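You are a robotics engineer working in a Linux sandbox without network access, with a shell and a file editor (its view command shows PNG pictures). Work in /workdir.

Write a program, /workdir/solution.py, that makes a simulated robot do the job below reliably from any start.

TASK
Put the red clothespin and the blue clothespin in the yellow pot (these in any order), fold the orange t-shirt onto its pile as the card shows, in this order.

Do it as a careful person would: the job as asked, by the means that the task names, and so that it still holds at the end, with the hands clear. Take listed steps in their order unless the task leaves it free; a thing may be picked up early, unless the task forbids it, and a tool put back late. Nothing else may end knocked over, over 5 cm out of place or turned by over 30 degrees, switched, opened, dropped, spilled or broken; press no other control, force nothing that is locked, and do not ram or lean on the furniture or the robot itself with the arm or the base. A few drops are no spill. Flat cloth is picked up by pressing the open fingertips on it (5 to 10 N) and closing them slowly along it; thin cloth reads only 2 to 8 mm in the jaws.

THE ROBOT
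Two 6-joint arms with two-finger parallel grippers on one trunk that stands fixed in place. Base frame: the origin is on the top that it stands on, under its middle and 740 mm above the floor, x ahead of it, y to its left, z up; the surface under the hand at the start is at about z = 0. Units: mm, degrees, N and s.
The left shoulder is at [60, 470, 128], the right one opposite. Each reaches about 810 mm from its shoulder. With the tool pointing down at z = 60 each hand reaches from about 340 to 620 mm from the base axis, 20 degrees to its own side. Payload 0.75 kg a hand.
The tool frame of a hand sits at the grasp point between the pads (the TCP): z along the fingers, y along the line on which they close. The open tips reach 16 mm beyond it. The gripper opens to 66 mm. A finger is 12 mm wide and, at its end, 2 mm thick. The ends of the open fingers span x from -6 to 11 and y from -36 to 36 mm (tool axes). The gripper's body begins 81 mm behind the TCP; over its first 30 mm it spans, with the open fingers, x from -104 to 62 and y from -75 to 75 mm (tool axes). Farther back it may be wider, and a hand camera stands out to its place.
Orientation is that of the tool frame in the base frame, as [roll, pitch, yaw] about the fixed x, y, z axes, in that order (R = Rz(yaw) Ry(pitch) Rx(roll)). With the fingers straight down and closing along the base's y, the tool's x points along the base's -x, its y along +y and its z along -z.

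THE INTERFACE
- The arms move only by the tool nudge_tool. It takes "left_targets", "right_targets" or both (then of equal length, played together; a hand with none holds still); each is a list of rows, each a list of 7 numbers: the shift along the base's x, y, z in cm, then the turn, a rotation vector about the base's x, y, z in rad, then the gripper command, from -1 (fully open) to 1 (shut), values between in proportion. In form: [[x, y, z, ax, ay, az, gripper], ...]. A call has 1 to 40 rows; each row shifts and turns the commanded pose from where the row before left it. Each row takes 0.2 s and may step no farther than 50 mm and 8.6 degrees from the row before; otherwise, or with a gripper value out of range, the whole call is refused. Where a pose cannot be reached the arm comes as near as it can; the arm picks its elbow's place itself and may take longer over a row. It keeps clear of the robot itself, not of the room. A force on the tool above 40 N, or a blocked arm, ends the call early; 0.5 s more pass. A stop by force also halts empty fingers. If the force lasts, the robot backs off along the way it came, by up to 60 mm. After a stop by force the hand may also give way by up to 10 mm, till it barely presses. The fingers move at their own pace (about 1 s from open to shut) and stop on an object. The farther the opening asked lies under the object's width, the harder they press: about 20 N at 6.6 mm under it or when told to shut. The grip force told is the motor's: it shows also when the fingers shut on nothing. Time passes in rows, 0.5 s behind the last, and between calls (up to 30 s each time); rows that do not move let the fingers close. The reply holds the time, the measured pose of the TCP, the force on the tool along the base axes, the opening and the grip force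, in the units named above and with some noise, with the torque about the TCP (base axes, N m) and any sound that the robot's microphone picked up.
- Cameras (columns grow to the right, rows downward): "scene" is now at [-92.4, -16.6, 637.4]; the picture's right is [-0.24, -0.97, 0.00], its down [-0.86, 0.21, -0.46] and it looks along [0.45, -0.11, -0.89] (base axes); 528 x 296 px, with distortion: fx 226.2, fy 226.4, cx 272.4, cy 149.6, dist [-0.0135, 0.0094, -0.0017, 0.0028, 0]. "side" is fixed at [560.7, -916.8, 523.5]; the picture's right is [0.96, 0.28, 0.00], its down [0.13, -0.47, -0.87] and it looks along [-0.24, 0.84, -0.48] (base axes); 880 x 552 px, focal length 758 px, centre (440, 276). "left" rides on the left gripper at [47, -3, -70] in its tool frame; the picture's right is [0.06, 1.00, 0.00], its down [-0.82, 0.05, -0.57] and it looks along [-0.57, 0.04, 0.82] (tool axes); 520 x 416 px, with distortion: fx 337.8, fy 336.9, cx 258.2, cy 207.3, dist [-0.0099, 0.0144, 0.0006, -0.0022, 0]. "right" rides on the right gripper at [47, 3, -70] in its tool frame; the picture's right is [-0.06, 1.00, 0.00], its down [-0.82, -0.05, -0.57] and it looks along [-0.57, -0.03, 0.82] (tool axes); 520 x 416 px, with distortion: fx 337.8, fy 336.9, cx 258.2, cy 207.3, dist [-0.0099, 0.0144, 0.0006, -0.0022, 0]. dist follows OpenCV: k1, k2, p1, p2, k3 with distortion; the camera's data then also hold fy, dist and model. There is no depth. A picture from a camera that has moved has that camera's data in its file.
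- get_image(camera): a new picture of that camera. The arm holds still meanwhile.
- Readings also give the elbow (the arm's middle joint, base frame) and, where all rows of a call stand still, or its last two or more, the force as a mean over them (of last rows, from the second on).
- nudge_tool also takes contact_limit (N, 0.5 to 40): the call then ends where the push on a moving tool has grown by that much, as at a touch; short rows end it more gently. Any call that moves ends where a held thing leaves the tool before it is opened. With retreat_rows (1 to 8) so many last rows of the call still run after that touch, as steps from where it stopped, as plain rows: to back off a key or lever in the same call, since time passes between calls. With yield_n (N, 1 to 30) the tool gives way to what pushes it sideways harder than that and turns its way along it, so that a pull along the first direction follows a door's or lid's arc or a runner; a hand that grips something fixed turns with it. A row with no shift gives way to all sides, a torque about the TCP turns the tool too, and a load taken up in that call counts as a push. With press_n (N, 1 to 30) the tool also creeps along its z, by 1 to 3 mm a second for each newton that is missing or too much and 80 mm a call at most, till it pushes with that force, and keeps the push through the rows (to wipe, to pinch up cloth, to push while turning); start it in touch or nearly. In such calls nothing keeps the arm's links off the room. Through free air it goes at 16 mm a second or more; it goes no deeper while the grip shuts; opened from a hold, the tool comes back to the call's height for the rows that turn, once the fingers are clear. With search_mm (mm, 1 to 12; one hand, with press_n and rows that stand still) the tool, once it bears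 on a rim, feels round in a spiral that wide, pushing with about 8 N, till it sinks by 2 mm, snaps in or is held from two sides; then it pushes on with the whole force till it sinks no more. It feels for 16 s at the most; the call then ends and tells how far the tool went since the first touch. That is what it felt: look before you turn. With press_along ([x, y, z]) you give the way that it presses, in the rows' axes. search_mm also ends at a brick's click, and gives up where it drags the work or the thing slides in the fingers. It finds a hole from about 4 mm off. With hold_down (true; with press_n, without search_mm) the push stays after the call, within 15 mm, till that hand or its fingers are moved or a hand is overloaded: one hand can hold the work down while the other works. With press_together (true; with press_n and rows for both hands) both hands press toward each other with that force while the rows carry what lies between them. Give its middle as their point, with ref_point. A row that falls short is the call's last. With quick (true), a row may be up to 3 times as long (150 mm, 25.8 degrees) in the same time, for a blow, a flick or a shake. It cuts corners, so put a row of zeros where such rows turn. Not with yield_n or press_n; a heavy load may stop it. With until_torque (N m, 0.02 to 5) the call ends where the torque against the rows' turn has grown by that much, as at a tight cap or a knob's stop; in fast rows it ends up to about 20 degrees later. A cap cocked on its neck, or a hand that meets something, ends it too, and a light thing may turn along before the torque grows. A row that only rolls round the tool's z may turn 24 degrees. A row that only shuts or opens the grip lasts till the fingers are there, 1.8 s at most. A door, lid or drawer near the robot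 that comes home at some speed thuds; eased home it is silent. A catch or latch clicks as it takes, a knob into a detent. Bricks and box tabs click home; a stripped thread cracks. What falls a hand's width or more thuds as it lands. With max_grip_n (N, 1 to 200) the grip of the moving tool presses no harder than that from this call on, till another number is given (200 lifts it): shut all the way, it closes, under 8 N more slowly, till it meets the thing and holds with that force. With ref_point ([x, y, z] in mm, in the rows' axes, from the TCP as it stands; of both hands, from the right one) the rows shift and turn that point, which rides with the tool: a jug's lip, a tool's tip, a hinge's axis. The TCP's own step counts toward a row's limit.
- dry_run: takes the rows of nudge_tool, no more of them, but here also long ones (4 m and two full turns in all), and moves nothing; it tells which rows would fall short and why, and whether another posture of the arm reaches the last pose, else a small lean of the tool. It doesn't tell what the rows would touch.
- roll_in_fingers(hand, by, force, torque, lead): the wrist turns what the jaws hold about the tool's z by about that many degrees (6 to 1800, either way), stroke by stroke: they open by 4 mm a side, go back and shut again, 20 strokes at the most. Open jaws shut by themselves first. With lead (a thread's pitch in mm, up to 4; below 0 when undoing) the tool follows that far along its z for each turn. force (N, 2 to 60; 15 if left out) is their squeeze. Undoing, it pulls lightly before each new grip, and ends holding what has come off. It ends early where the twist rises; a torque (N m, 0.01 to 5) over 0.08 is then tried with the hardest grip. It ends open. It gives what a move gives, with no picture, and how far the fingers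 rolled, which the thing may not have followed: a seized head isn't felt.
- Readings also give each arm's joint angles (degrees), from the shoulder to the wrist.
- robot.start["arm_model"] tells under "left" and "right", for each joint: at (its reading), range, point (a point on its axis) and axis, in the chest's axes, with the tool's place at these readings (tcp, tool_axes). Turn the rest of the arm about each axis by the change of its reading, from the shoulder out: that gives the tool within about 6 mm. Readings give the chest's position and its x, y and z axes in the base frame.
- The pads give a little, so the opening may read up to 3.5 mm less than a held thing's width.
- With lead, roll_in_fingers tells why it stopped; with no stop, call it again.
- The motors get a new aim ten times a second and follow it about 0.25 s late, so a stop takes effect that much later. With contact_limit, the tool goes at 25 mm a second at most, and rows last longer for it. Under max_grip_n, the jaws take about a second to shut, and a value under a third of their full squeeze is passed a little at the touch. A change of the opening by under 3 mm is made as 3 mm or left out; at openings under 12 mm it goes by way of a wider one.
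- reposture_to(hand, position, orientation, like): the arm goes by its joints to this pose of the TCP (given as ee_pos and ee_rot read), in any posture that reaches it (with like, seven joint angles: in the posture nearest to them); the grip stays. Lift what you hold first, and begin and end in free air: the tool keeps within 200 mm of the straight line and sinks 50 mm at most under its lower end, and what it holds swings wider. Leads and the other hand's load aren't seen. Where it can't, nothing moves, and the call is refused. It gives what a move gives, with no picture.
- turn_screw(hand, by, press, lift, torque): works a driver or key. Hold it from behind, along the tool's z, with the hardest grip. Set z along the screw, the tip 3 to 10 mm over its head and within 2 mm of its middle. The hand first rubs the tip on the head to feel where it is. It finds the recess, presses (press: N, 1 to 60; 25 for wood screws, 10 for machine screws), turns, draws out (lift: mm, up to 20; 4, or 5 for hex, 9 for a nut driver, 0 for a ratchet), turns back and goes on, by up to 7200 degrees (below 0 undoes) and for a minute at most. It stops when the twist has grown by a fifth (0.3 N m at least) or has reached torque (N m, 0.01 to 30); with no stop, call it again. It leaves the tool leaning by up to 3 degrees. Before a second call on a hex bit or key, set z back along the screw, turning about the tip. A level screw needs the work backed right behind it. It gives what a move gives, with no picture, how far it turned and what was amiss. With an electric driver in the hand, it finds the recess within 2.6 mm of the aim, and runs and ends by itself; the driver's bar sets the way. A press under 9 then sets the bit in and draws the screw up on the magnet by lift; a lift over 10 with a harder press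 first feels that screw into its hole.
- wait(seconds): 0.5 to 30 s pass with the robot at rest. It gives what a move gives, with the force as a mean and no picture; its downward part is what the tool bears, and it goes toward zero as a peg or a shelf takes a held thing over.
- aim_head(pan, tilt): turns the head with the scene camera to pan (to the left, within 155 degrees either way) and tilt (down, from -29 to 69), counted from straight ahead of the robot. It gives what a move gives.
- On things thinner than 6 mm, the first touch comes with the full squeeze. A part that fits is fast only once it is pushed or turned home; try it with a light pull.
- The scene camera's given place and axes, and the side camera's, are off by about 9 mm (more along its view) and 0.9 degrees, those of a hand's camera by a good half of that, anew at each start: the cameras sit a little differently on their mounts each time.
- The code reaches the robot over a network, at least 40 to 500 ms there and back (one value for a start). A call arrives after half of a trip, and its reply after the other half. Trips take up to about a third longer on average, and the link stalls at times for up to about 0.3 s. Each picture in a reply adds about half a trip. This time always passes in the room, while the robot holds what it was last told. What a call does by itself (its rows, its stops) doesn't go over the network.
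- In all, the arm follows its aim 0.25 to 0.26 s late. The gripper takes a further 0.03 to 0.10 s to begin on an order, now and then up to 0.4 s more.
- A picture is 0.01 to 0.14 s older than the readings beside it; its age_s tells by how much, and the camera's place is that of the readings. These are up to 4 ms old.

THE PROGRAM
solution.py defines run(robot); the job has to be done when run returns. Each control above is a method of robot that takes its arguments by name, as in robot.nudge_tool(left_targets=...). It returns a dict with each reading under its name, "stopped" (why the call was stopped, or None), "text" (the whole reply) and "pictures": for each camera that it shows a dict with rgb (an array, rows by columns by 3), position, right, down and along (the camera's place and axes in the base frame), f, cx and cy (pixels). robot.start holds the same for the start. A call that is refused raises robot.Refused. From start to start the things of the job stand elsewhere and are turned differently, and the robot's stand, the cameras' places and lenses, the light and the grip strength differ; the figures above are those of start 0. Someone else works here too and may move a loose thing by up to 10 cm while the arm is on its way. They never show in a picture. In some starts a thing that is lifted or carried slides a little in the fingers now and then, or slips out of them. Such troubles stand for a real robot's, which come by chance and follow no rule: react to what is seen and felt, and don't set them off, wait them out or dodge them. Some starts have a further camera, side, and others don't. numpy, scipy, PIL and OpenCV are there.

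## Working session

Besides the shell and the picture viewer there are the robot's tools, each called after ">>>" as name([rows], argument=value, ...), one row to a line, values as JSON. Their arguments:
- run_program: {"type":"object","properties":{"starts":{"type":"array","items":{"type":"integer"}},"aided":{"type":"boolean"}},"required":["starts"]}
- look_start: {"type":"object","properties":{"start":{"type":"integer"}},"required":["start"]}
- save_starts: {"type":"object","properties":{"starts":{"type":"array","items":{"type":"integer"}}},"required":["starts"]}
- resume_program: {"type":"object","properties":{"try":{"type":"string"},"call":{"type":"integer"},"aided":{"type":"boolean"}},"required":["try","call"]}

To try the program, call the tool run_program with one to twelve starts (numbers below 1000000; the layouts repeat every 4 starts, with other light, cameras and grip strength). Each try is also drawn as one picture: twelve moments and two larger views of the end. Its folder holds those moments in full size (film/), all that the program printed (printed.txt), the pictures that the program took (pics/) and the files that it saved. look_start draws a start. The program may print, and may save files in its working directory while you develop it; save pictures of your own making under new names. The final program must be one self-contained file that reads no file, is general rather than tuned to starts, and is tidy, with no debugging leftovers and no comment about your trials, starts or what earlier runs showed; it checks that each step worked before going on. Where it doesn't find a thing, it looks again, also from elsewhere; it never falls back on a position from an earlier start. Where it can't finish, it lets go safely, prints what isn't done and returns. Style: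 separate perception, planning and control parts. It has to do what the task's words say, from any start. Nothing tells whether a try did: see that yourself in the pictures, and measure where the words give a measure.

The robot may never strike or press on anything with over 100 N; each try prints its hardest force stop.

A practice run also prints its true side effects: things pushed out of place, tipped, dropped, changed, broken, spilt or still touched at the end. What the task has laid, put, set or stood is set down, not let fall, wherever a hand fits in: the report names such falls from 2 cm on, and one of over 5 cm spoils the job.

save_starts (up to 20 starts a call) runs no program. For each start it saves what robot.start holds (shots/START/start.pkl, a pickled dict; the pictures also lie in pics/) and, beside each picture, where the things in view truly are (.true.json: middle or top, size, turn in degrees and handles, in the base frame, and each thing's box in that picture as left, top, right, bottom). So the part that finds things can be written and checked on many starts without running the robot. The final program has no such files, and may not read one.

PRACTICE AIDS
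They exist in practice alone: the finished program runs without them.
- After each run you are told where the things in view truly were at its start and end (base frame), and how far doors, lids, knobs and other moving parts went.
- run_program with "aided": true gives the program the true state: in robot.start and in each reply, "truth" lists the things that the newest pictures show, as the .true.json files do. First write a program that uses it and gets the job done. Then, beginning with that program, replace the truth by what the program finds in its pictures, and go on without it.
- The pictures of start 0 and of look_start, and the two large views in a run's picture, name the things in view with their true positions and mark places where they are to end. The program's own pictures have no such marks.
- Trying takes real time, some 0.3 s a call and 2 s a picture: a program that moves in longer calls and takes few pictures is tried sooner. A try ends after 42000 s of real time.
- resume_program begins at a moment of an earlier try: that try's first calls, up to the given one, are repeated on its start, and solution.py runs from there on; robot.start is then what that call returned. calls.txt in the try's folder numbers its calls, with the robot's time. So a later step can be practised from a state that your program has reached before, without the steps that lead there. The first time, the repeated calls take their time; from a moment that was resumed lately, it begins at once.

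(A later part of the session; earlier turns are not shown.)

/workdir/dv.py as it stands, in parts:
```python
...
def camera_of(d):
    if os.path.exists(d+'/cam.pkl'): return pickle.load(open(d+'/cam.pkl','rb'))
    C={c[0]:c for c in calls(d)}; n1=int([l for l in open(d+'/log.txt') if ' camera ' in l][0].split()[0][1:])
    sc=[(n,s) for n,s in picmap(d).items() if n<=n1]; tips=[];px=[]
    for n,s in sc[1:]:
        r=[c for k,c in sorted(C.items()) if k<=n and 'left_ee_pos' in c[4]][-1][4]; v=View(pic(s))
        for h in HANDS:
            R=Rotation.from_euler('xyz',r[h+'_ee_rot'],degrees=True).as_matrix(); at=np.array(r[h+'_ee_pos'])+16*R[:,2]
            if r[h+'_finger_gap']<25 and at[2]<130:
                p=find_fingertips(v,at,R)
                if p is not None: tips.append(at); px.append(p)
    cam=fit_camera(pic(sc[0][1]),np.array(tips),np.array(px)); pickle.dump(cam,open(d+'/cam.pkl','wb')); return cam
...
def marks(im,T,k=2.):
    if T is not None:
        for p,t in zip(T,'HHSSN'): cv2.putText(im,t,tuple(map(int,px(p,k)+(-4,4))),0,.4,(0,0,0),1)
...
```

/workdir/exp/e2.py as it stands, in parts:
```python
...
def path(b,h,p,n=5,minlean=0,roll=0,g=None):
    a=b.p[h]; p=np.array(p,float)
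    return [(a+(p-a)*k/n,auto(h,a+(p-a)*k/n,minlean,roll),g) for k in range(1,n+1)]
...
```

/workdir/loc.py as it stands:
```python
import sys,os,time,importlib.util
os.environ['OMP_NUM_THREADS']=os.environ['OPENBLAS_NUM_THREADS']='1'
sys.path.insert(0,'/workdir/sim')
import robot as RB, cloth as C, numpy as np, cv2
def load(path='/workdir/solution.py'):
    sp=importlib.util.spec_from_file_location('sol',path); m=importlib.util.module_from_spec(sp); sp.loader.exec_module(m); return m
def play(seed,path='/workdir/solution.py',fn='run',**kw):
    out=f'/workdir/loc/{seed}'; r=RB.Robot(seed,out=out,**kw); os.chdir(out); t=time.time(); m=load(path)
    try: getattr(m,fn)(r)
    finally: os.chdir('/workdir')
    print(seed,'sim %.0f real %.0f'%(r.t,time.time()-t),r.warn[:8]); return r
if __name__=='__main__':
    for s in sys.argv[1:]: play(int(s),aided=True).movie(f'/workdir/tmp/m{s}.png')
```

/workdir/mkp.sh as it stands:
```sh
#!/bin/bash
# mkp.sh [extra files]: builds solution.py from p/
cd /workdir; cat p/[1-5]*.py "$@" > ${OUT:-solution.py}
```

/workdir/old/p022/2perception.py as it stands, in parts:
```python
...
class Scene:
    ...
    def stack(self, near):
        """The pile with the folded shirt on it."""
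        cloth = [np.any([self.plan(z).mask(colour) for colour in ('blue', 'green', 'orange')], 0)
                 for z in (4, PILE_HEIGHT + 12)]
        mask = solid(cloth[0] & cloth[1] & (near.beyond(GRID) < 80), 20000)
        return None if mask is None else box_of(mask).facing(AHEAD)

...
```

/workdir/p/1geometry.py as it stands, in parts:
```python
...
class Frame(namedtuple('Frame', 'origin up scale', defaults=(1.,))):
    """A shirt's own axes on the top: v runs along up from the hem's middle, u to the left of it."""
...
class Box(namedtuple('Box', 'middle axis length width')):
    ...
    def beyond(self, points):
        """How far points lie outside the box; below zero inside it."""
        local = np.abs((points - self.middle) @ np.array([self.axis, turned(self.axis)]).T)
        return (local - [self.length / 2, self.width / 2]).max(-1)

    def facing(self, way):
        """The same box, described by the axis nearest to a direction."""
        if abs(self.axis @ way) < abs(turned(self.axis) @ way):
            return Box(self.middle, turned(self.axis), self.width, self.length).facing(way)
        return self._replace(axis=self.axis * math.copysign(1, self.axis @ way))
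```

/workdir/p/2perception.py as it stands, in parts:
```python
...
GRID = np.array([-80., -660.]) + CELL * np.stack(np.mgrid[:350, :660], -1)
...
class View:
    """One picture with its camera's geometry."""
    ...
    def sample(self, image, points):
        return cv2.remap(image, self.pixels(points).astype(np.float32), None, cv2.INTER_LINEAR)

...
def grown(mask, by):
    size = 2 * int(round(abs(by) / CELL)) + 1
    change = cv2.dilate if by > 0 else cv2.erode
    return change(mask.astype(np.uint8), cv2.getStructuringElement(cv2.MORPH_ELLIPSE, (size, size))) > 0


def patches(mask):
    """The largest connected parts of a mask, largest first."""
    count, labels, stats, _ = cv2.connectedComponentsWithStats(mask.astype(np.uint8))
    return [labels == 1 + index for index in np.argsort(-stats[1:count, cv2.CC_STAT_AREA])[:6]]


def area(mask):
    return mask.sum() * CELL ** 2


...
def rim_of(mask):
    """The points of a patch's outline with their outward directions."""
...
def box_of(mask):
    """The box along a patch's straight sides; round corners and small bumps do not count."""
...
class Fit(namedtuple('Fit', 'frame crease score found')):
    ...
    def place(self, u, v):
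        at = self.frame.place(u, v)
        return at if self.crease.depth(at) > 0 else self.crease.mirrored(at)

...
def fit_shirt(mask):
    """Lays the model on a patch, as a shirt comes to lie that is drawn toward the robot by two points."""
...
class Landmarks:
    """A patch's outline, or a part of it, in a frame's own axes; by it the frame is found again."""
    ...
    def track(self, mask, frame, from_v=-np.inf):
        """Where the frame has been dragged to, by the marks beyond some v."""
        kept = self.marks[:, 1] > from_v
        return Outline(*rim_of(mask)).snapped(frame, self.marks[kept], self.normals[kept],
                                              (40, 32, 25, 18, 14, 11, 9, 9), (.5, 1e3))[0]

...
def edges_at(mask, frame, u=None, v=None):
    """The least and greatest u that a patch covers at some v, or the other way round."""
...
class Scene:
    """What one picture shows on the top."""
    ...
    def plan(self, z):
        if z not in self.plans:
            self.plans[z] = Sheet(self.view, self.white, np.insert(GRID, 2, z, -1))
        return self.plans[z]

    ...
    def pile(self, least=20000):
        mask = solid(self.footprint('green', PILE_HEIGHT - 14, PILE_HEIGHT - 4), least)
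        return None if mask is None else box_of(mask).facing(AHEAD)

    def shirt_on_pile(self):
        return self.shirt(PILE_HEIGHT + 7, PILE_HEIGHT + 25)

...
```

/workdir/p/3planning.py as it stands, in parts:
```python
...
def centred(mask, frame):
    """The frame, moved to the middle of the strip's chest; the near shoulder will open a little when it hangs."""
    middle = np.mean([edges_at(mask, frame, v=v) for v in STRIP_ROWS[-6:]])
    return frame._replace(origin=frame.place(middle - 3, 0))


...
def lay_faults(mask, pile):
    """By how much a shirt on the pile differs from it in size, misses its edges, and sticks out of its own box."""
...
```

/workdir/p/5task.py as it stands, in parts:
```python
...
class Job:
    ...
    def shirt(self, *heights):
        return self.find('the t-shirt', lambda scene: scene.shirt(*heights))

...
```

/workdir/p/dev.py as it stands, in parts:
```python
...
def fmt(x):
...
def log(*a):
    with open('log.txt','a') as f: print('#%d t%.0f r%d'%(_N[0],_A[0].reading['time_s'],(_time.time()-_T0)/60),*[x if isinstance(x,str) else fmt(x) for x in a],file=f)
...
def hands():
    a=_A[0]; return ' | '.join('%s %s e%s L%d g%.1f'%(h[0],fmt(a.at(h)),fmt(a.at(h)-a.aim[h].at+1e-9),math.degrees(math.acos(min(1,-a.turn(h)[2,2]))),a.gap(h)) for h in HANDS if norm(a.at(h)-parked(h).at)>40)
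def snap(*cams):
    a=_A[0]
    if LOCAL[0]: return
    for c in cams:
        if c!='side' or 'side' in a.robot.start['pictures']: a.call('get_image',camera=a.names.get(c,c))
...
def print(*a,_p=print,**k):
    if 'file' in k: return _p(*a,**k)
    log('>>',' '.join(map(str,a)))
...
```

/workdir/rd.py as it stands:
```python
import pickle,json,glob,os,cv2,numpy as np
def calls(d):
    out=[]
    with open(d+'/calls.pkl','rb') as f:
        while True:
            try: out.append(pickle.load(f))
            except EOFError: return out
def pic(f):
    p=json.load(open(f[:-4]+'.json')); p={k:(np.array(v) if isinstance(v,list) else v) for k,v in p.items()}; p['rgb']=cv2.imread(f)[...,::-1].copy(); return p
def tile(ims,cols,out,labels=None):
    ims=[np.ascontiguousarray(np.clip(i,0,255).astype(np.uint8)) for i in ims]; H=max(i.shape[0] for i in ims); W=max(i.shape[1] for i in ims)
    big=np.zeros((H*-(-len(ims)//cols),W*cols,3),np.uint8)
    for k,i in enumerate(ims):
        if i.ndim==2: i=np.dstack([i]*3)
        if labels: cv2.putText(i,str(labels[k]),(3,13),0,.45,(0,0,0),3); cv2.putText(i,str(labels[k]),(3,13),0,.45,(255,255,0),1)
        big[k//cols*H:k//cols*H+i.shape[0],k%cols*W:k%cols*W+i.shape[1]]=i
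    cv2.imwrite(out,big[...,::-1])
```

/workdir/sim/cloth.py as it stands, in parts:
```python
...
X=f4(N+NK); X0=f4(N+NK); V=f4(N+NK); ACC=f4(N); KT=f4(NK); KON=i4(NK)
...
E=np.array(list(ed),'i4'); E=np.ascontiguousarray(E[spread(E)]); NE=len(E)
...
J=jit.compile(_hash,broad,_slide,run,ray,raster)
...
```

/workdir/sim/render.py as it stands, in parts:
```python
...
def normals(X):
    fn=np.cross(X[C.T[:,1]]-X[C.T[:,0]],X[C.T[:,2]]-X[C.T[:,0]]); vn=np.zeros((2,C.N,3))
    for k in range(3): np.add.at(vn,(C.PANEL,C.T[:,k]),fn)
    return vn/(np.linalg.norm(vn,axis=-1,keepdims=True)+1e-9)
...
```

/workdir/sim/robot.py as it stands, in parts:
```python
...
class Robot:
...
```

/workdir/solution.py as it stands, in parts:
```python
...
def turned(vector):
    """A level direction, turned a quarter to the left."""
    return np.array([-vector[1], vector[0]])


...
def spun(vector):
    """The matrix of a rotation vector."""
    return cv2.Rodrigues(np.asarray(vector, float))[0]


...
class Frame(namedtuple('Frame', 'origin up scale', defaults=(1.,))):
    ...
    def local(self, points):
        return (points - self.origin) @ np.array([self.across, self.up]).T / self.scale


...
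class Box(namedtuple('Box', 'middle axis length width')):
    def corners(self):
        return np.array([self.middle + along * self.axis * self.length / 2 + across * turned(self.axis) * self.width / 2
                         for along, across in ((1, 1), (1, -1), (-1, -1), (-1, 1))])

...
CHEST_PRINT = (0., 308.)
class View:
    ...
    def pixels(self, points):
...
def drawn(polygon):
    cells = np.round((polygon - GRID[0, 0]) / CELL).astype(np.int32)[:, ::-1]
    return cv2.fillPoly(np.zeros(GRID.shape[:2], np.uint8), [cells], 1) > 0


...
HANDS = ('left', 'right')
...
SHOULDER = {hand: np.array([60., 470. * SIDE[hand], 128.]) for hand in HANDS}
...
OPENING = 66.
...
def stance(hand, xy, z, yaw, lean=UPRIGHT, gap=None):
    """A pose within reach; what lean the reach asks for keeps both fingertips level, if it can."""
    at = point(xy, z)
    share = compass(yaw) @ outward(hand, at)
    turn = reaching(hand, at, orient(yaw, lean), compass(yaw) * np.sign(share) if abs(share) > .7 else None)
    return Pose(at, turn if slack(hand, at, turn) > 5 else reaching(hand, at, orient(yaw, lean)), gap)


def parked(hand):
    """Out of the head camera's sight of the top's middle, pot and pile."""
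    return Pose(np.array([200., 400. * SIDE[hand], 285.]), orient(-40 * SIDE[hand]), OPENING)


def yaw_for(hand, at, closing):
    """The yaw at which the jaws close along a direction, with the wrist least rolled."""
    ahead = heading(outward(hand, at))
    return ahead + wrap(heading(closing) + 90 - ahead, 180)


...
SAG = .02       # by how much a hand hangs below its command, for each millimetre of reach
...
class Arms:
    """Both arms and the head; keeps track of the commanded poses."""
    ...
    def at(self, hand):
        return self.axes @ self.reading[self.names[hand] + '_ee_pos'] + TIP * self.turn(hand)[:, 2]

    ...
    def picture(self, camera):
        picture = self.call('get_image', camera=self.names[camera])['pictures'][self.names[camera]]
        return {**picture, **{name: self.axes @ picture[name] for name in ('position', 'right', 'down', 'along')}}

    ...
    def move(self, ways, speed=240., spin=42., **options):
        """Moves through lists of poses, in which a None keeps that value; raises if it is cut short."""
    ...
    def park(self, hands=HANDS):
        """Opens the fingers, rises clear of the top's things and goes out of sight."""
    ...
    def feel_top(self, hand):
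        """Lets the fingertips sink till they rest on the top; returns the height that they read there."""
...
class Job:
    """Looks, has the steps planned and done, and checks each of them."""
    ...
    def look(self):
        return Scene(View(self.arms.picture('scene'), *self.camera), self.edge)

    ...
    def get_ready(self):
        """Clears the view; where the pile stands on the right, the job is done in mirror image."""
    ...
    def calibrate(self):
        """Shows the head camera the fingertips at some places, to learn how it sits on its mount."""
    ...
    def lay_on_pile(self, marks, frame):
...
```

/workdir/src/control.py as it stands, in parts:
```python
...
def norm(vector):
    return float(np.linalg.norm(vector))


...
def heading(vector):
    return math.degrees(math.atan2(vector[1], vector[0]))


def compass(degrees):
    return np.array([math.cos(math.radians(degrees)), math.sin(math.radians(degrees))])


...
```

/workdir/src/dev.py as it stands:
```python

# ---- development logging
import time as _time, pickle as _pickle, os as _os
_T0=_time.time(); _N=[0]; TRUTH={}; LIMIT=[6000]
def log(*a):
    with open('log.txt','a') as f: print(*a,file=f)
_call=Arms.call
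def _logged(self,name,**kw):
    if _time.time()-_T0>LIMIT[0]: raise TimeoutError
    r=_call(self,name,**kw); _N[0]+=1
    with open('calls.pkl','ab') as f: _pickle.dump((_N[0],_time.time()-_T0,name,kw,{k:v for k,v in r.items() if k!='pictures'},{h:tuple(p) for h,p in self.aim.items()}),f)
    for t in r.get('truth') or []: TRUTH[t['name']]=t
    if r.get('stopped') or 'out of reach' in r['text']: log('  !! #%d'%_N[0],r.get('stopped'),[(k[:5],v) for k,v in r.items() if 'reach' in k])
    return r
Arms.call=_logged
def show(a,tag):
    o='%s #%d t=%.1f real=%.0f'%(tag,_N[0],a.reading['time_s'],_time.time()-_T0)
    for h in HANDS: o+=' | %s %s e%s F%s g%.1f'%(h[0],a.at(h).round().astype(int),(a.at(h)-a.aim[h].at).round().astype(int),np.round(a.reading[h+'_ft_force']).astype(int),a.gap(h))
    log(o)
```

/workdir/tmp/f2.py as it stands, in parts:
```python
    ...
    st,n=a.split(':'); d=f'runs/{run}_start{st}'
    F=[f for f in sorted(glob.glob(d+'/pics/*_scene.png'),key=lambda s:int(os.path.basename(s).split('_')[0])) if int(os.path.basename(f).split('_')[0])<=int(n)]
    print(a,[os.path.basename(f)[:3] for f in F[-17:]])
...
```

View /workdir/tmp/a.png

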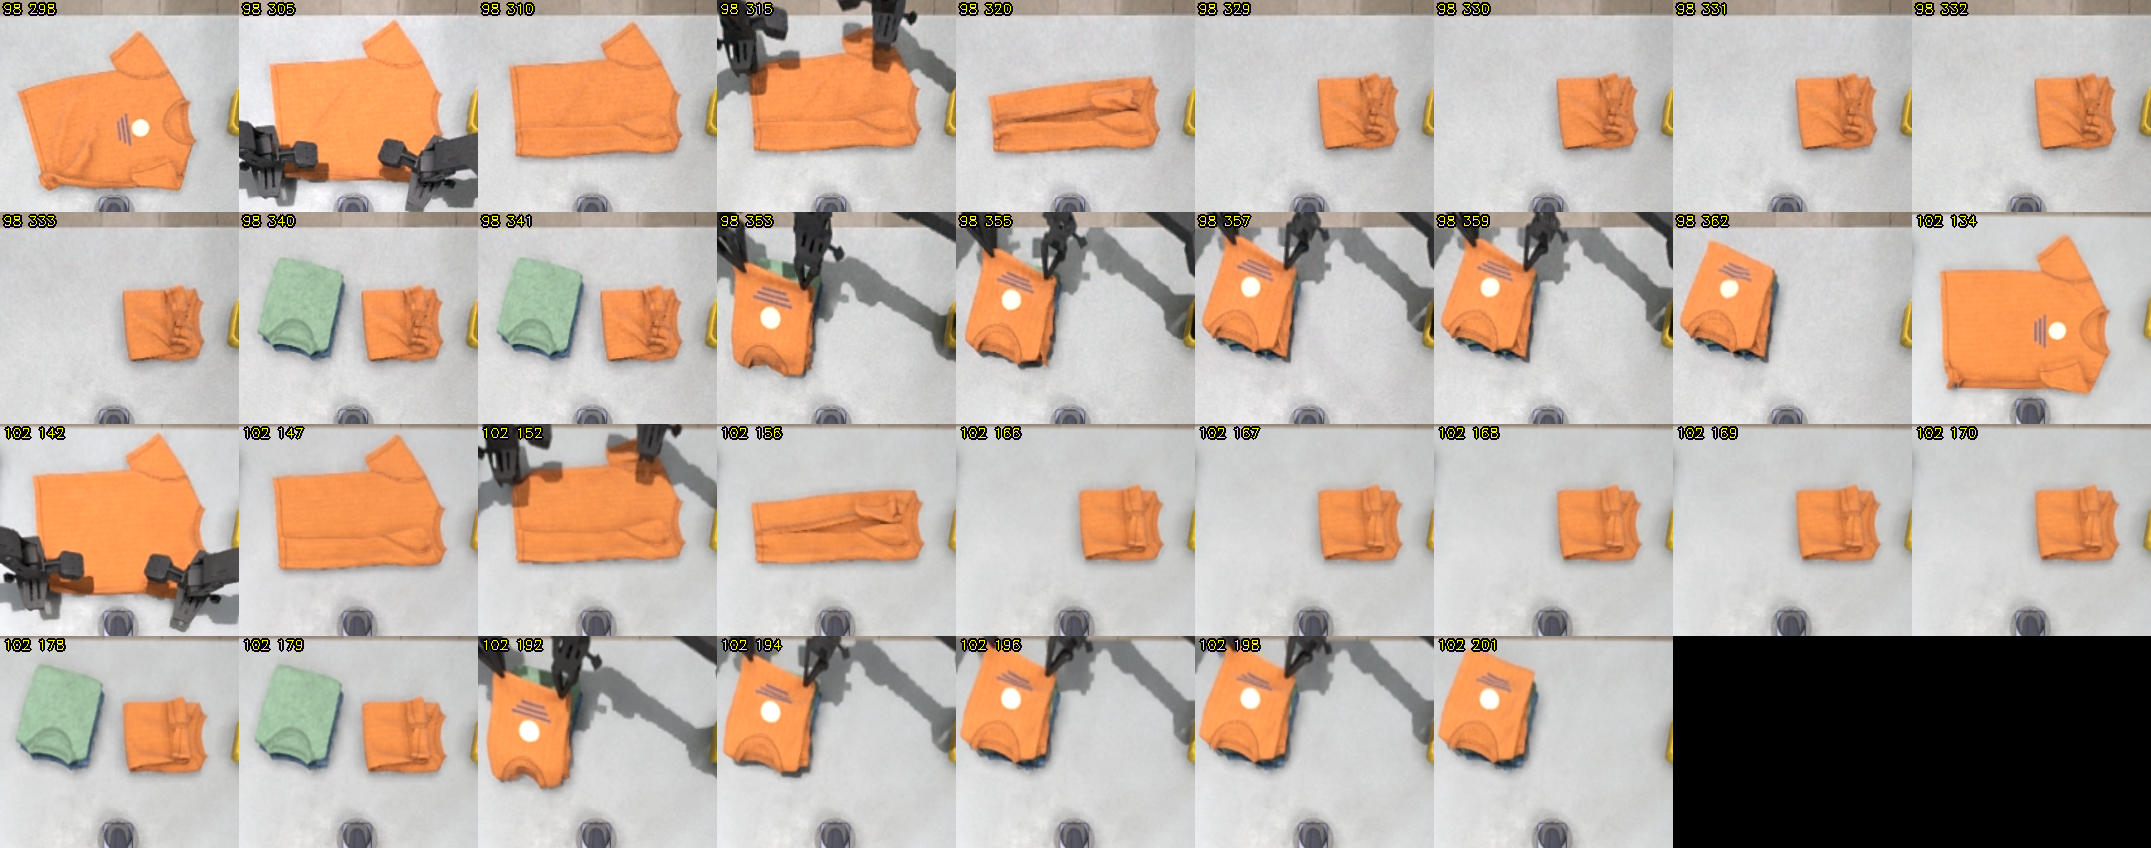

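```bash
cd /workdir; cat > tmp/f3.py <<'E'
# strip edges before, and edges on the pile relative to the chest print, for every lay
from dv import *
num=lambda f:int(os.path.basename(f).split('_')[0])
def camera(d):
    return camera_of(d) if os.path.exists(d+'/log.txt') else ()
rows=[]; ims=[]; lab=[]
for d in sorted(glob.glob('runs/03[4-9]_start*'),key=lambda s:(s[5:8],int(s.split('start')[1]))):
    st=int(d.split('start')[1]); cam=camera(d)
    F=sorted(glob.glob(d+'/pics/*_scene.png'),key=num)[5:]; pile=None; done=True; hist=[]
    for f in F:
        s=Scene(View(pic(f),*cam),480.); m=s.shirt_on_pile(); p=s.pile(); hist.append((f,s))
        if p is not None and p.middle[1]<260 and abs(p.length-210)<15: pile=p; done=False
        if m is None or pile is None or p is not None or done: continue
        b=box_of(m).facing(pile.axis); dark=s.plan(60).value<.35
        if not(area(m)>30000 and norm(b.middle-pile.middle)<40 and area(dark&(b.beyond(GRID)<60))<1500): continue
        done=True
        disc=patches(grown(m,-10)&(s.plan(62).saturation<.25)&(s.plan(62).value>.8))[0]; c=GRID[disc].mean(0)
        rim=rim_of(m)[0]; fr=Frame(c,pile.axis); end=np.mean([edges_at(m,fr,u=u)[1] for u in(-48,48)])
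        rs=np.linspace(-65,end-20,8); E=np.array([edges_at(m,fr,v=v) for v in rs]); L=np.polyfit(rs,E[:,1],1)
        fr=Frame(c,compass(heading(pile.axis))); 
        # the strip: the last picture with a long narrow shirt
        for i in range(len(hist)-1,0,-1):
            k=hist[i][1].shirt(2,12)
            if k is not None and np.ptp(GRID[k][:,1])>380 and np.ptp(GRID[k][:,0])<260: break
        near=hist[i-2][1].shirt(2,12); fit=fit_shirt(near); marks=Landmarks(near,fit.frame,lasting_part); g=marks.track(k,fit.frame)
        S=np.array([edges_at(k,g,v=v) for v in (50,130,205,280,350)])
        pk=hist[i+1][1].shirt(2,12); g2=marks.track(pk,g,308); Pk=np.array([edges_at(pk,g2,v=v) for v in (230,280,330,370)])
        print(d[5:8],'%3d L%d %3d'%(st,st%4,num(f)),'strip near',S[:,0].round().astype(int),'far',S[:,1].round().astype(int),'| pkt',Pk[:,0].round().astype(int),Pk[:,1].round().astype(int),'| right',E[::-2,0].round().astype(int),E[0,0].round(),'left',E[::-2,1].round().astype(int),E[0,1].round(),'w',(E[-1,1]-E[-1,0]).round(),(E[0,1]-E[0,0]).round(),'out %.0f'%lay_faults(m,pile)[2])
        a,cc=np.mgrid[125:-125:-1.2,-10:450:1.2]; Q=g.place(np.stack([a,cc],-1).reshape(-1,2)).reshape(*a.shape,2); sc=hist[i][1]
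        ims.append(np.ascontiguousarray(np.clip(sc.view.sample(sc.view.rgb,np.insert(Q,2,8,-1))/sc.white*215,0,255).astype(np.uint8))); lab.append('%d:%d out %.0f'%(st,num(f),lay_faults(m,pile)[2]))
tile(ims,5,'tmp/a.png',lab)
E
./py tmp/f3.py
```

```text
034  86 L2 261 strip near [-69 -70 -70 -71 -78] far [72 82 87 90 91] | pkt [-65 -69 -76 -79] [ 98 100  95 103] | right [ -75  -81  -89 -100] -105.0 left [92 91 91 90] 89.0 w 167.0 194.0 out 12
034  87 L3 252 strip near [-70 -77 -78 -80 -85] far [70 79 85 86 89] | pkt [-81 -79 -84 -86] [91 92 89 94] | right [-89 -88 -88 -95] -94.0 left [74 70 78 80] 80.0 w 163.0 175.0 out 8
034  88 L0 240 strip near [-69 -73 -76 -77 -85] far [69 74 79 84 89] | pkt [-75 -78 -83 -86] [91 91 90 99] | right [-79 -83 -90 -98] -102.0 left [84 86 90 95] 94.0 w 163.0 196.0 out 15
034  89 L1 270 strip near [-66 -71 -73 -76 -88] far [69 75 82 86 88] | pkt [-77 -78 -84 -88] [90 89 90 90] | right [-84 -84 -87 -93] -94.0 left [76 77 84 89] 91.0 w 161.0 185.0 out 8
034  92 L0 253 strip near [-73 -77 -80 -80 -88] far [73 78 80 79 83] | pkt [-80 -80 -86 -88] [85 89 92 94] | right [-79 -80 -84 -91] -93.0 left [81 80 84 86] 84.0 w 159.0 177.0 out 4
034  93 L1 253 strip near [-72 -74 -79 -82 -91] far [74 77 80 79 82] | pkt [-80 -82 -90 -95] [94 88 82 83] | right [ -96  -97  -96 -100] -102.0 left [66 63 66 65] 65.0 w 162.0 168.0 out 11
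034  94 L2 238 strip near [-66 -64 -66 -70 -80] far [70 82 92 95 99] | pkt [-66 -69 -74 -80] [101 100  99  96] | right [ -73  -78  -89 -102] -108.0 left [92 93 92 92] 91.0 w 165.0 199.0 out 14
034  95 L3 261 strip near [-84 -85 -86 -84 -90] far [69 76 81 84 85] | pkt [-80 -83 -90 -90] [93 96 93 96] | right [ -77  -83  -94 -105] -109.0 left [83 82 82 82] 81.0 w 159.0 190.0 out 11
035  96 L0 189 strip near [-82 -82 -86 -84 -86] far [70 74 78 82 84] | pkt [-82 -83 -87 -88] [ 94  96  91 102] | right [-85 -86 -89 -96] -98.0 left [82 84 87 89] 88.0 w 167.0 185.0 out 10
035  97 L1 261 strip near [-74 -79 -82 -83 -88] far [72 75 80 79 82] | pkt [-78 -83 -88 -89] [73 93 88 94] | right [-87 -84 -87 -91] -92.0 left [72 73 74 73] 73.0 w 159.0 165.0 out 9
035  98 L2 198 strip near [-81 -81 -79 -79 -83] far [69 76 83 86 88] | pkt [-75 -77 -81 -84] [90 92 90 99] | right [ -90  -91  -93 -100] -102.0 left [82 85 91 94] 93.0 w 172.0 196.0 out 16
035  98 L2 362 strip near [-76 -79 -78 -77 -86] far [73 79 86 87 88] | pkt [-76 -79 -83 -85] [94 93 90 99] | right [ -95  -98 -104 -111] -113.0 left [72 78 83 87] 89.0 w 167.0 203.0 out 16
035  99 L3 217 strip near [-86 -85 -84 -81 -87] far [61 68 75 81 86] | pkt [-76 -81 -85 -89] [87 90 88 96] | right [-77 -78 -84 -90] -93.0 left [74 73 77 81] 81.0 w 151.0 174.0 out 11
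035 100 L0 183 strip near [-78 -82 -82 -81 -85] far [68 74 77 79 89] | pkt [-44 -78 -84 -84] [79 90 88 96] | right [-84 -79 -82 -88] -89.0 left [73 76 78 82] 80.0 w 156.0 170.0 out 9
035 101 L1 193 strip near [-76 -79 -83 -83 -84] far [74 78 82 87 92] | pkt [-80 -81 -84 -83] [100 100  92  94] | right [ -90  -91  -94 -102] -106.0 left [75 78 80 80] 78.0 w 166.0 184.0 out 15
035 101 L1 358 strip near [-80 -82 -80 -81 -85] far [74 82 88 86 87] | pkt [-82 -83 -83 -82] [102  95  92  93] | right [-88 -88 -91 -93] -95.0 left [76 74 76 76] 76.0 w 163.0 171.0 out 6
035 102 L2 201 strip near [-75 -79 -79 -79 -84] far [74 80 86 89 90] | pkt [-78 -77 -85 -85] [ 92  92  92 101] | right [ -87  -89  -94 -102] -108.0 left [82 88 93 97] 97.0 w 170.0 205.0 out 20
035 102 L2 350 strip near [-82 -81 -80 -80 -87] far [74 77 83 85 86] | pkt [-83 -79 -85 -86] [94 94 94 96] | right [-89 -86 -88 -95] -96.0 left [82 83 88 91] 91.0 w 171.0 187.0 out 13
035 103 L3 213 strip near [-77 -83 -85 -84 -82] far [72 78 81 85 89] | pkt [-80 -81 -84 -81] [95 92 92 92] | right [ -84  -90  -99 -107] -107.0 left [74 72 72 72] 72.0 w 158.0 179.0 out 11
035 104 L0 182 strip near [-84 -88 -88 -84 -90] far [70 72 76 78 82] | pkt [-81 -83 -88 -89] [91 94 92 99] | right [-86 -83 -88 -95] -99.0 left [74 76 81 84] 84.0 w 161.0 183.0 out 10
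035 105 L1 183 strip near [-81 -86 -87 -84 -85] far [76 80 80 81 86] | pkt [-81 -82 -85 -86] [92 93 87 93] | right [ -93  -94  -97 -102] -106.0 left [73 73 74 70] 68.0 w 165.0 174.0 out 8
035 106 L2 203 strip near [-81 -82 -82 -78 -82] far [73 77 80 84 88] | pkt [-69 -75 -81 -82] [ 95  97  96 102] | right [-80 -84 -86 -89] -92.0 left [79 83 92 97] 96.0 w 159.0 188.0 out 9
035 107 L3 189 strip near [-83 -89 -89 -84 -90] far [70 77 85 89 89] | pkt [-84 -84 -89 -91] [90 91 90 95] | right [-86 -82 -86 -91] -93.0 left [77 77 78 79] 80.0 w 162.0 172.0 out 10
```

View /workdir/tmp/a.png

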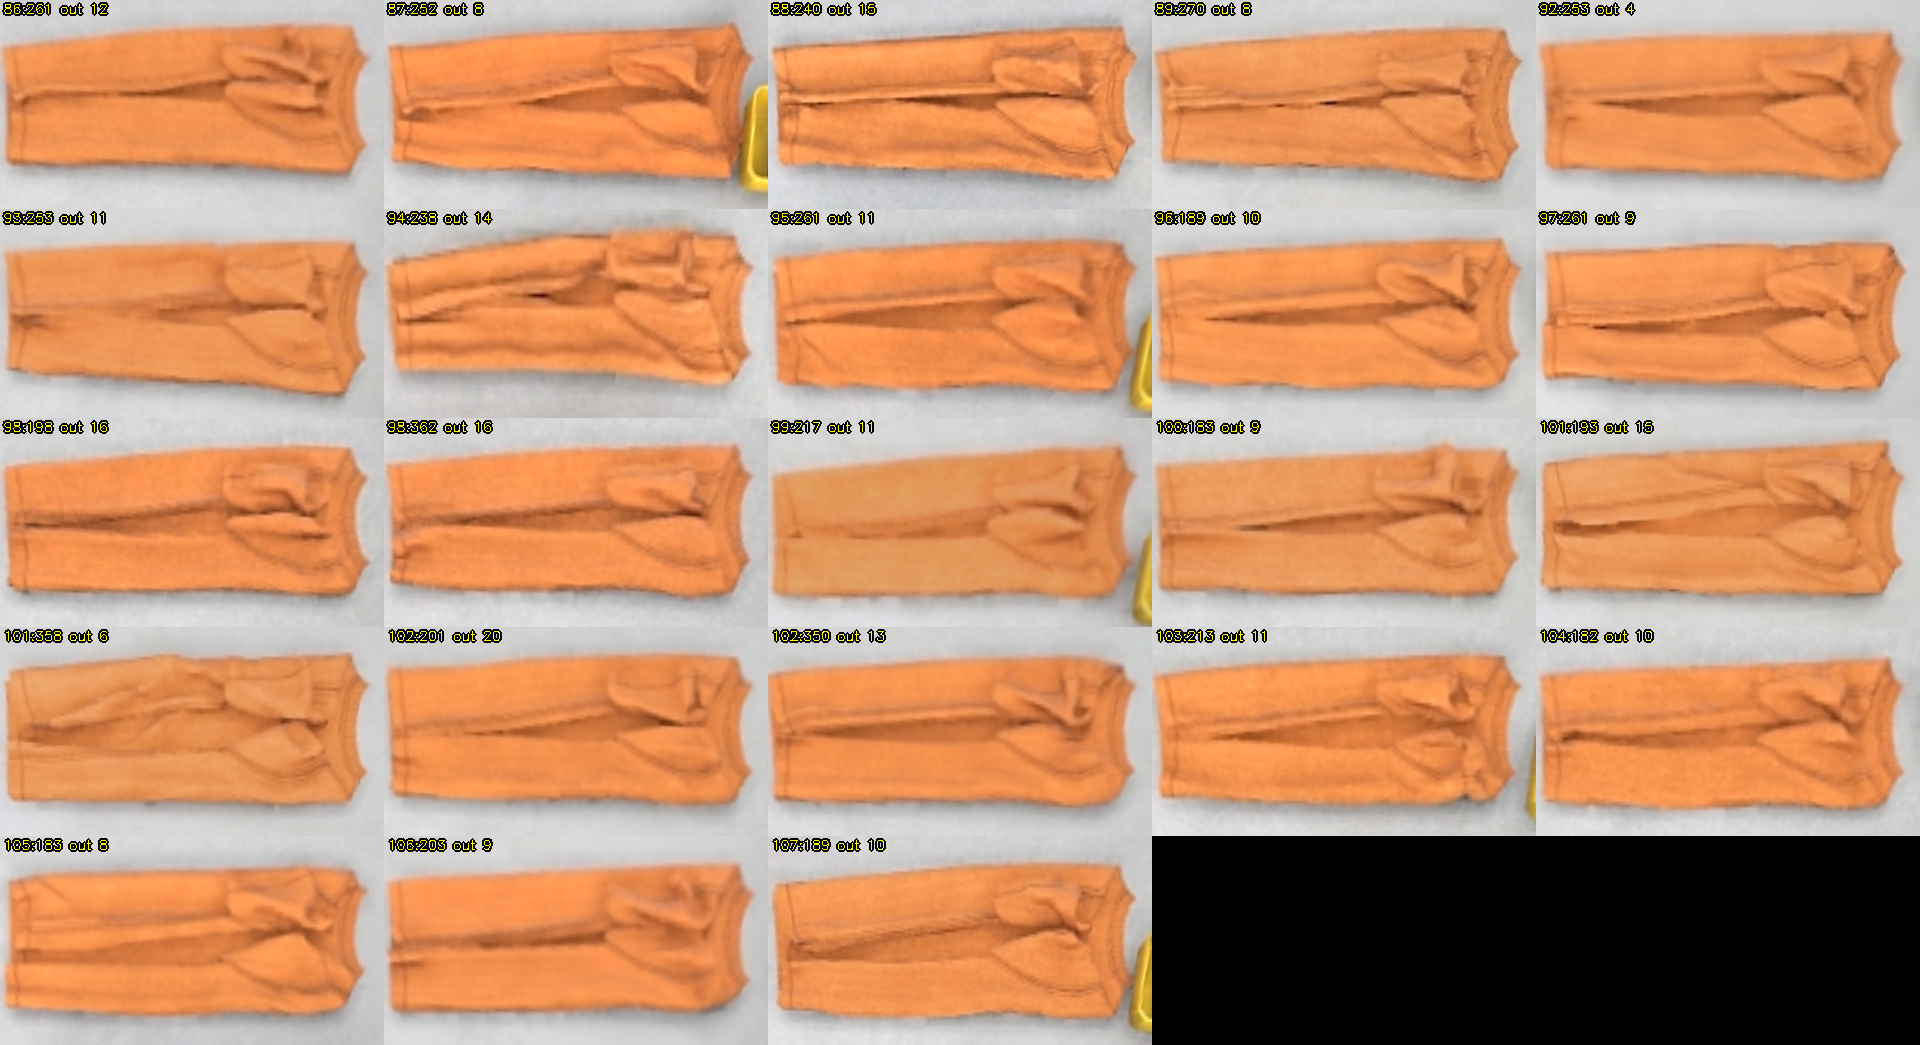

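```bash
cd /workdir; ./py onp.py 034; ./py - <<'E'
from dv import *
d='runs/034_start92'; C=calls(d); T={}
for c in C:
    for t in c[4].get('truth') or []: T[t['name']]=t
for n in T:
    if 'shirt' in n: print(T[n])
E
```

```text
86 237 mid [4. 2.] corners [[94, 96], [-109, 74], [-87, -110], [114, -69]] top 76.0 z 54.0
87 228 mid [10.  9.] corners [[107, 88], [-103, 89], [-91, -81], [101, -75]] top 86.0 z 59.0
88 217 mid [5. 6.] corners [[108, 85], [-100, 93], [-90, -98], [112, -63]] top 77.0 z 56.0
89 244 mid [12.  7.] corners [[113, 77], [-88, 89], [-90, -87], [104, -76]] top 83.0 z 56.0
91 206 mid [4. 5.] corners [[96, 86], [-111, 76], [-92, -90], [105, -66]] top 84.0 z 58.0
92 229 mid [14.  2.] corners [[108, 85], [-100, 74], [-78, -92], [112, -79]] top 78.0 z 56.0
93 229 mid [13.  1.] corners [[117, 78], [-97, 88], [-90, -91], [105, -81]] top 81.0 z 58.0
94 214 mid [10.  5.] corners [[108, 89], [-110, 79], [-78, -113], [120, -67]] top 77.0 z 55.0
95 238 mid [6. 4.] corners [[99, 88], [-111, 70], [-76, -102], [106, -68]] top 79.0 z 57.0
{'name': 'orange t-shirt', 'centre': [315.0, 417.0, 56.0], 'corners': [[408.0, 330.0, 64.0], [414.0, 493.0, 57.0], [206.0, 496.0, 58.0], [218.0, 329.0, 52.0]], 'top_z': 78.0, 'own_corners': [[214.0, 382.0, 47.0], [218.0, 461.0, 50.0], [267.0, 488.0, 56.0], [257.0, 417.0, 64.0]], 'lies_open': 0.25, 'neck': [205.0, 426.0, 43.0]}
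{'name': 'folded green t-shirt', 'centre': [302.0, 415.0, 31.0], 'size': [189.0, 229.0, 21.0], 'yaw': 86.0, 'tilt': 0, 'foot_top_z': [21.0, 42.0]}
{'name': 'folded blue t-shirt', 'centre': [291.0, 416.0, 10.0], 'size': [189.0, 229.0, 21.0], 'yaw': 85.0, 'tilt': 0, 'foot_top_z': [-2.0, 22.0]}
```

View /workdir/tmp/a.png

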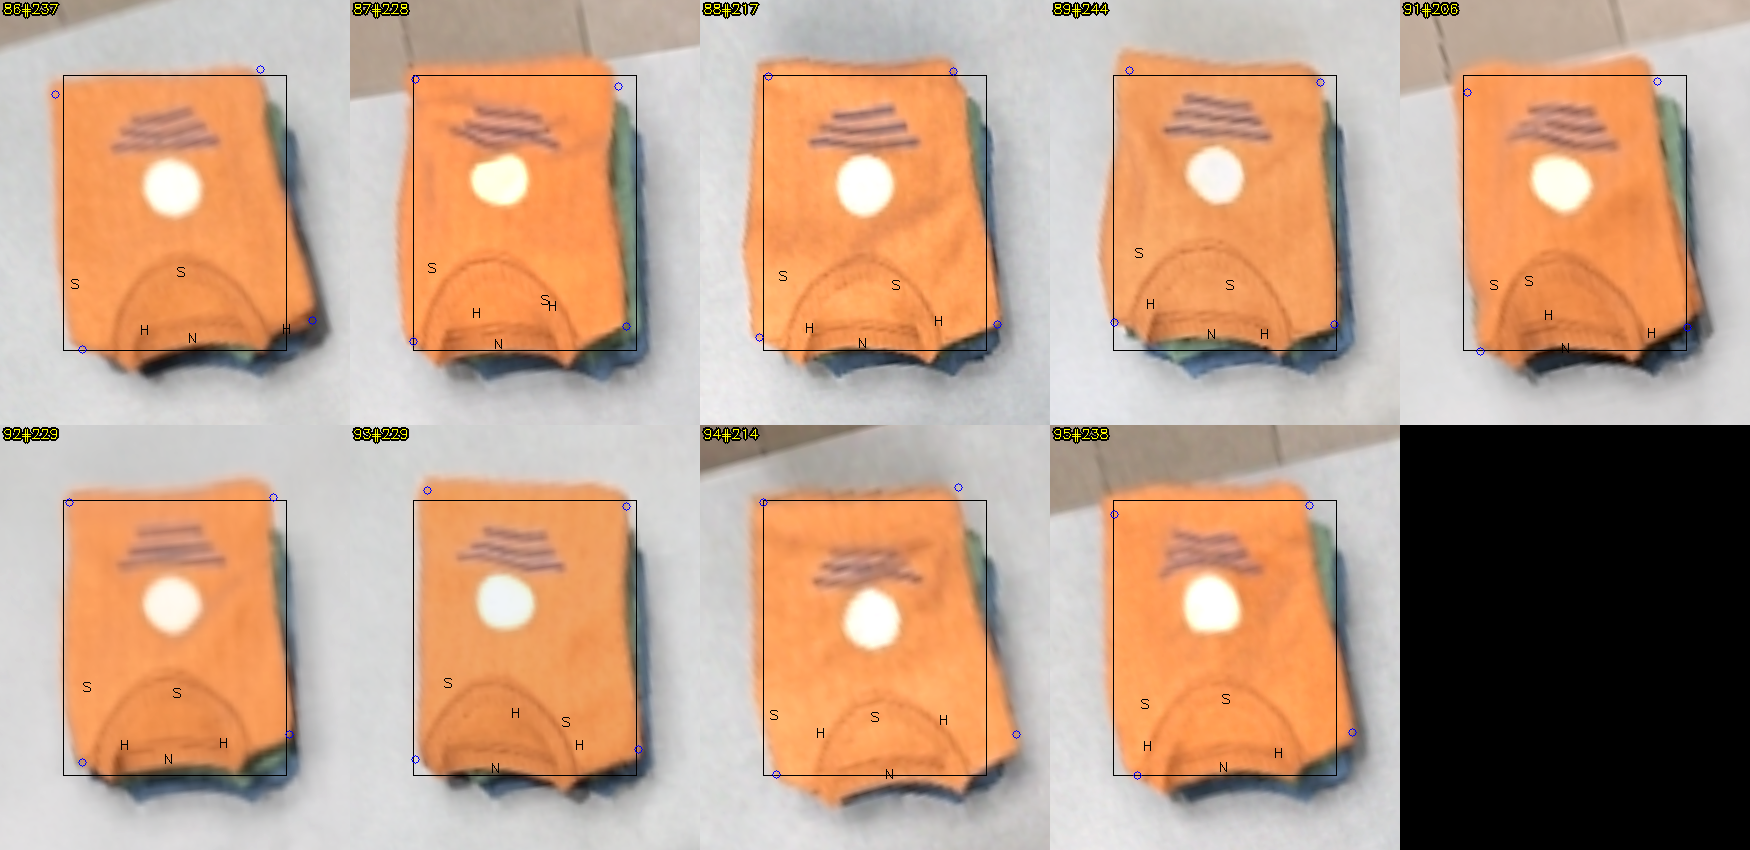

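```bash
cd /workdir; sed -n '135,185p' runs/035_start102/calls.txt | tr '\n' ';'; echo; ls runs/035_start102/pics | grep scene.png | sed 's/_scene.png//' | tr '\n' ' '; ./py - <<'E'
from dv import *
d='runs/035_start102'; S=lambda n:Scene(View(pic(f'{d}/pics/{n}_scene.png')),480.)
near=S(147).shirt(2,12); fit=fit_shirt(near); marks=Landmarks(near,fit.frame,lasting_part); k=S(156).shirt(2,12); g=centred(k,marks.track(k,fit.frame)); marks=Landmarks(k,g,lasting_part)
g=marks.track(S(166).shirt(2,12),g,308); print(g,len(marks.marks))
open('exp/m102.py','w').write('\nMARKS=np.array(%s); NORMALS=np.array(%s); GUESS=Frame(np.array(%s),np.array(%s),%.4f)\n'%(marks.marks.round(1).tolist(),marks.normals.round(2).tolist(),g.origin.round(1).tolist(),g.up.round(4).tolist(),g.scale))
E
```

```text
135 285.6 s nudge_tool;136 287.0 s nudge_tool;137 289.1 s nudge_tool;138 292.3 s nudge_tool;139 297.4 s nudge_tool;140 298.6 s nudge_tool;141 301.2 s nudge_tool;142 304.4 s nudge_tool;143 305.0 s get_image;144 305.8 s get_image;145 306.7 s get_image;146 307.7 s get_image;147 308.6 s get_image;148 312.9 s nudge_tool;149 315.1 s nudge_tool;150 317.3 s nudge_tool;151 322.5 s nudge_tool;152 324.4 s nudge_tool;153 327.4 s nudge_tool;154 328.1 s get_image;155 329.1 s get_image;156 333.1 s nudge_tool;157 334.3 s nudge_tool;158 336.4 s nudge_tool;159 339.6 s nudge_tool;160 341.6 s nudge_tool;161 343.4 s nudge_tool;162 344.6 s nudge_tool;163 346.7 s nudge_tool;164 349.4 s nudge_tool;165 356.4 s nudge_tool;166 358.5 s nudge_tool;167 359.0 s get_image;168 361.1 s nudge_tool;169 361.7 s get_image;170 363.4 s nudge_tool;171 363.9 s get_image;172 365.4 s nudge_tool;173 365.9 s get_image;174 369.6 s nudge_tool;175 372.5 s nudge_tool;176 373.0 s get_image;177 375.4 s nudge_tool;178 376.9 s nudge_tool;179 377.5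 s get_image;180 381.6 s nudge_tool;181 383.8 s nudge_tool;182 386.0 s nudge_tool;183 389.5 s nudge_tool;184 391.4 s nudge_tool;185 394.3 s nudge_tool;
000 003 004 006 009 012 015 018 019 039 044 064 069 070 074 079 087 089 100 107 109 120 131 134 142 147 152 156 166 167 168 169 170 178 179 192 194 196 198 201 204 211 218 219 226 230 236 238 248 254 256 265 271 273 282 289 292 299 304 309 313 322 323 324 325 326 333 334 341 343 345 347 350 351 357 364 Frame(origin=array([265.36210215, 210.24647049]), up=array([ 0.03118949, -0.99951349]), scale=np.float64(1.017630494510145)) 136
```

```bash
cd /workdir; cat > exp/h36.py <<'E'

# ---- experiment harness: from 035_start102 @143
LIMIT[0]=9000
def measure(job,tag):
    s=job.look(); m=s.shirt_on_pile(); p=job.pile; fr=Frame(p.middle,p.axis); E=np.array([edges_at(m,fr,v=v) for v in (85,45,0,-45,-80)])
    t=TRUTH.get('orange t-shirt'); g=TRUTH.get('folded green t-shirt'); T=''
    if t and g:
        f=Frame(np.array(g['centre'][:2]),compass(g['yaw']-90)); T='corners %s hem %s neck %s top %d'%(fmt(f.local(np.array(t['corners'])[:,:2])),fmt(f.local(np.array(t['own_corners'])[:2,:2])),fmt(f.local(np.array(t['neck'][:2]))),t['top_z'])
    log('MEASURE',tag,'right',E[:,0],'left',E[:,1],'faults',lay_faults(m,p),T)
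    a,c=np.mgrid[150:-150:-.9,130:-130:-.9]; Q=p.middle+a[...,None]*p.axis+c[...,None]*turned(p.axis)
    cv2.imwrite('m_%s.png'%tag,np.clip(s.view.sample(s.view.rgb,np.insert(Q,2,58,-1))/s.white*215,0,255).astype(np.uint8)[...,::-1])
    return m
def close_look(job,tag):
    a=job.arms; p=job.pile; inward=turned(p.axis); at=p.middle-45*p.axis-150*inward
    a.move({'right':[stance('right',at,130,heading(inward),25*inward,OPENING)]},spin=60)
    cv2.imwrite('c_%s.png'%tag,np.asarray(a.picture('right')['rgb'])[...,::-1]); a.park(['right'])
def tuck(job,v,u,height,lean,gap,feel=[None]):
    a=job.arms; p=job.pile; fr=Frame(p.middle,p.axis); inward=fr.across; hand='right'; yaw=yaw_for(hand,fr.place(u,v),p.axis)
    pose=lambda uu,z: stance(hand,fr.place(uu,v),z,yaw,lean*inward,gap)
    a.move({hand:[pose(-150,140),pose(-150,20)]},spin=60); z0=a.feel_top(hand); z=z0+height+SAG*norm(fr.place(u,v)-SHOULDER[hand][:2])
    a.move({hand:[pose(-150,z),pose(-130,z),pose(u,z)]},speed=80); log('tucked',z0,fr.local(a.at(hand)[:2]),hands()); snap('right')
    a.move({hand:[pose(-135,z),pose(-140,150)]},speed=120); a.park([hand])
def start(robot):
    job=Job(robot); a=job.arms; _A[0]=a; a.aim={h:parked(h) for h in HANDS}
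    if CAMERA is None:
        job.calibrate(); log('CAMERA',str(job.camera[0].round(2).tolist()),str(Rotation.from_matrix(job.camera[1]).as_rotvec().round(5).tolist()),job.edge)
    else: job.camera=(np.array(CAMERA[0]),spun(CAMERA[1])); job.edge=CAMERA[2]
    marks=object.__new__(Landmarks); marks.marks,marks.normals=MARKS,NORMALS
    frame=marks.track(job.shirt(2,12)[1],GUESS,CHEST_PRINT[1])
    try: job.lay_on_pile(marks,frame)
    except Trouble as e: log('trouble',str(e))
    return job
def run(robot):
    try: experiment(robot)
    except Stop: log('TIME')
    except Exception:
        import traceback; log('CRASH',traceback.format_exc())
E
cat > exp/e36.py <<'E'
CAMERA=None
def experiment(robot):
    job=start(robot); measure(job,'0'); close_look(job,'0')
    tuck(job,-60,-94,30,0,50.); measure(job,'1')
    tuck(job,-60,-82,46,0,50.); measure(job,'2'); close_look(job,'2')
E
./mkp.sh p/dev.py exp/m102.py exp/h36.py exp/e36.py; cat > tmp/l4.py <<'E'
# smoke test of an experiment's helper functions
import sys,os; sys.path.insert(0,'/workdir')
import loc,numpy as np
import robot as RB, cloth as C
out='/workdir/loc/2'; r=RB.Robot(2,out=out,aided=True,state=(205,-10,-90,False),noise=0.3); os.chdir(out)
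m=loc.load('/workdir/solution.py'); C.J.run=lambda n:None
m.find_fingertips=lambda v,at,R:v.pixels(at); job=m.Job(r); job.get_ready(); sc=job.look(); fr=m.GUESS
m.Arms.holds=lambda s,h,l=0: s.aim[h].gap==0
body=m.drawn(fr.place(np.array([(-88,222),(88,222),(92,420),(-92,420)])))
on=m.drawn(m.Box(np.array([288,135.]),m.compass(-10),220,180).corners())
m.Scene.shirt=lambda *a:body; m.Scene.shirt_on_pile=lambda *a:on; m.Scene.shirt_on_slope=lambda *a:on; C.X[:C.N,2]=-500
m.drawing_misses=lambda *a:dict.fromkeys(m.HANDS,np.zeros(3))
r.start=job.arms.reading; r.start.setdefault('pictures',{}); m.run(r); print(r.t,[w for w in r.warn if 'presses' not in w[1]][:12]); print(open('log.txt').read()[-2500:])
E
./py tmp/l4.py 2>&1 | cut -c1-260
```

```text
62.16000000000412 [(39.9, 'hands collide'), (40.1, 'hands collide'), (40.3, 'hands collide')]
#18 t20 r0 camera [0,0,0] 5 res 0.0
#19 t20 r0 CAMERA [0.0, 0.0, 0.0] [0.0, 0.0, 0.0] 524
#20 t20 r0 track [257,205] -87.8 neck [273,-218] T[[360,202],[50,201],[-42,-113],[453,-113],[206,-214]] open 1.00 top -500
#23 t20 r0 pile box([372,415] -7 235x197) ()
#29 t37 r0 push left [387,517] -98 [344,250] -108
#30 t37 r0 pile box([330,150] -7 235x197) ()
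#31 t37 r0 track [255,205] -87.5 neck [273,-218] T[[360,202],[50,201],[-42,-113],[453,-113],[206,-214]] open 1.00 top -500
#31 t37 r0 pinch {l:G([327,-28] y2 g54) r:G([203,-32] y2 g54)}
#34 t44 r0 pinched True l [327,-28,0] e[0,0,0] L26 g0.0 | r [203,-32,0] e[0,0,0] L26 g0.0
#43 t56 r0 let go l [448,196,68] e[0,0,0] L44 g0.0 | r [431,73,68] e[0,0,0] L55 g0.0
#46 t62 r0 on pile (23 54 1) box([288,135] -10 221x181) box([332,149] -7 235x197) T[[360,202],[50,201],[-42,-113],[453,-113],[206,-214]] open 1.00 top -500
#46 t62 r0 >> on the pile: size off by 23 mm, edges by 54 mm, sticking out by 1 mm
#46 t62 r0 trouble the t-shirt does not lie neatly on the pile
#47 t62 r0 CRASH Traceback (most recent call last):
  File "/workdir/solution.py", line 1757, in run
    try: experiment(robot)
         ~~~~~~~~~~^^^^^^^
  File "/workdir/solution.py", line 1763, in experiment
    job=start(robot); measure(job,'0'); close_look(job,'0')
                      ~~~~~~~^^^^^^^^^
  File "/workdir/solution.py", line 1728, in measure
    s=job.look(); m=s.shirt_on_pile(); p=job.pile; fr=Frame(p.middle,p.axis); E=np.array([edges_at(m,fr,v=v) for v in (85,45,0,-45,-80)])
                                                                                          ~~~~~~~~^^^^^^^^^^
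  File "/workdir/solution.py", line 408, in edges_at
    raise Trouble('the t-shirt is no longer where it was laid')
sol.Trouble: the t-shirt is no longer where it was laid
```

```bash
cd /workdir; sed -i 's/np.array(\[288,135.\]),m.compass(-10)/np.array([330,149.]),m.compass(-7)/' tmp/l4.py; ./py tmp/l4.py 2>&1 | cut -c1-260 | (head -1; tail -9)
```

```text
101.15999999999701 [(39.9, 'hands collide'), (40.1, 'hands collide'), (40.3, 'hands collide')]
```

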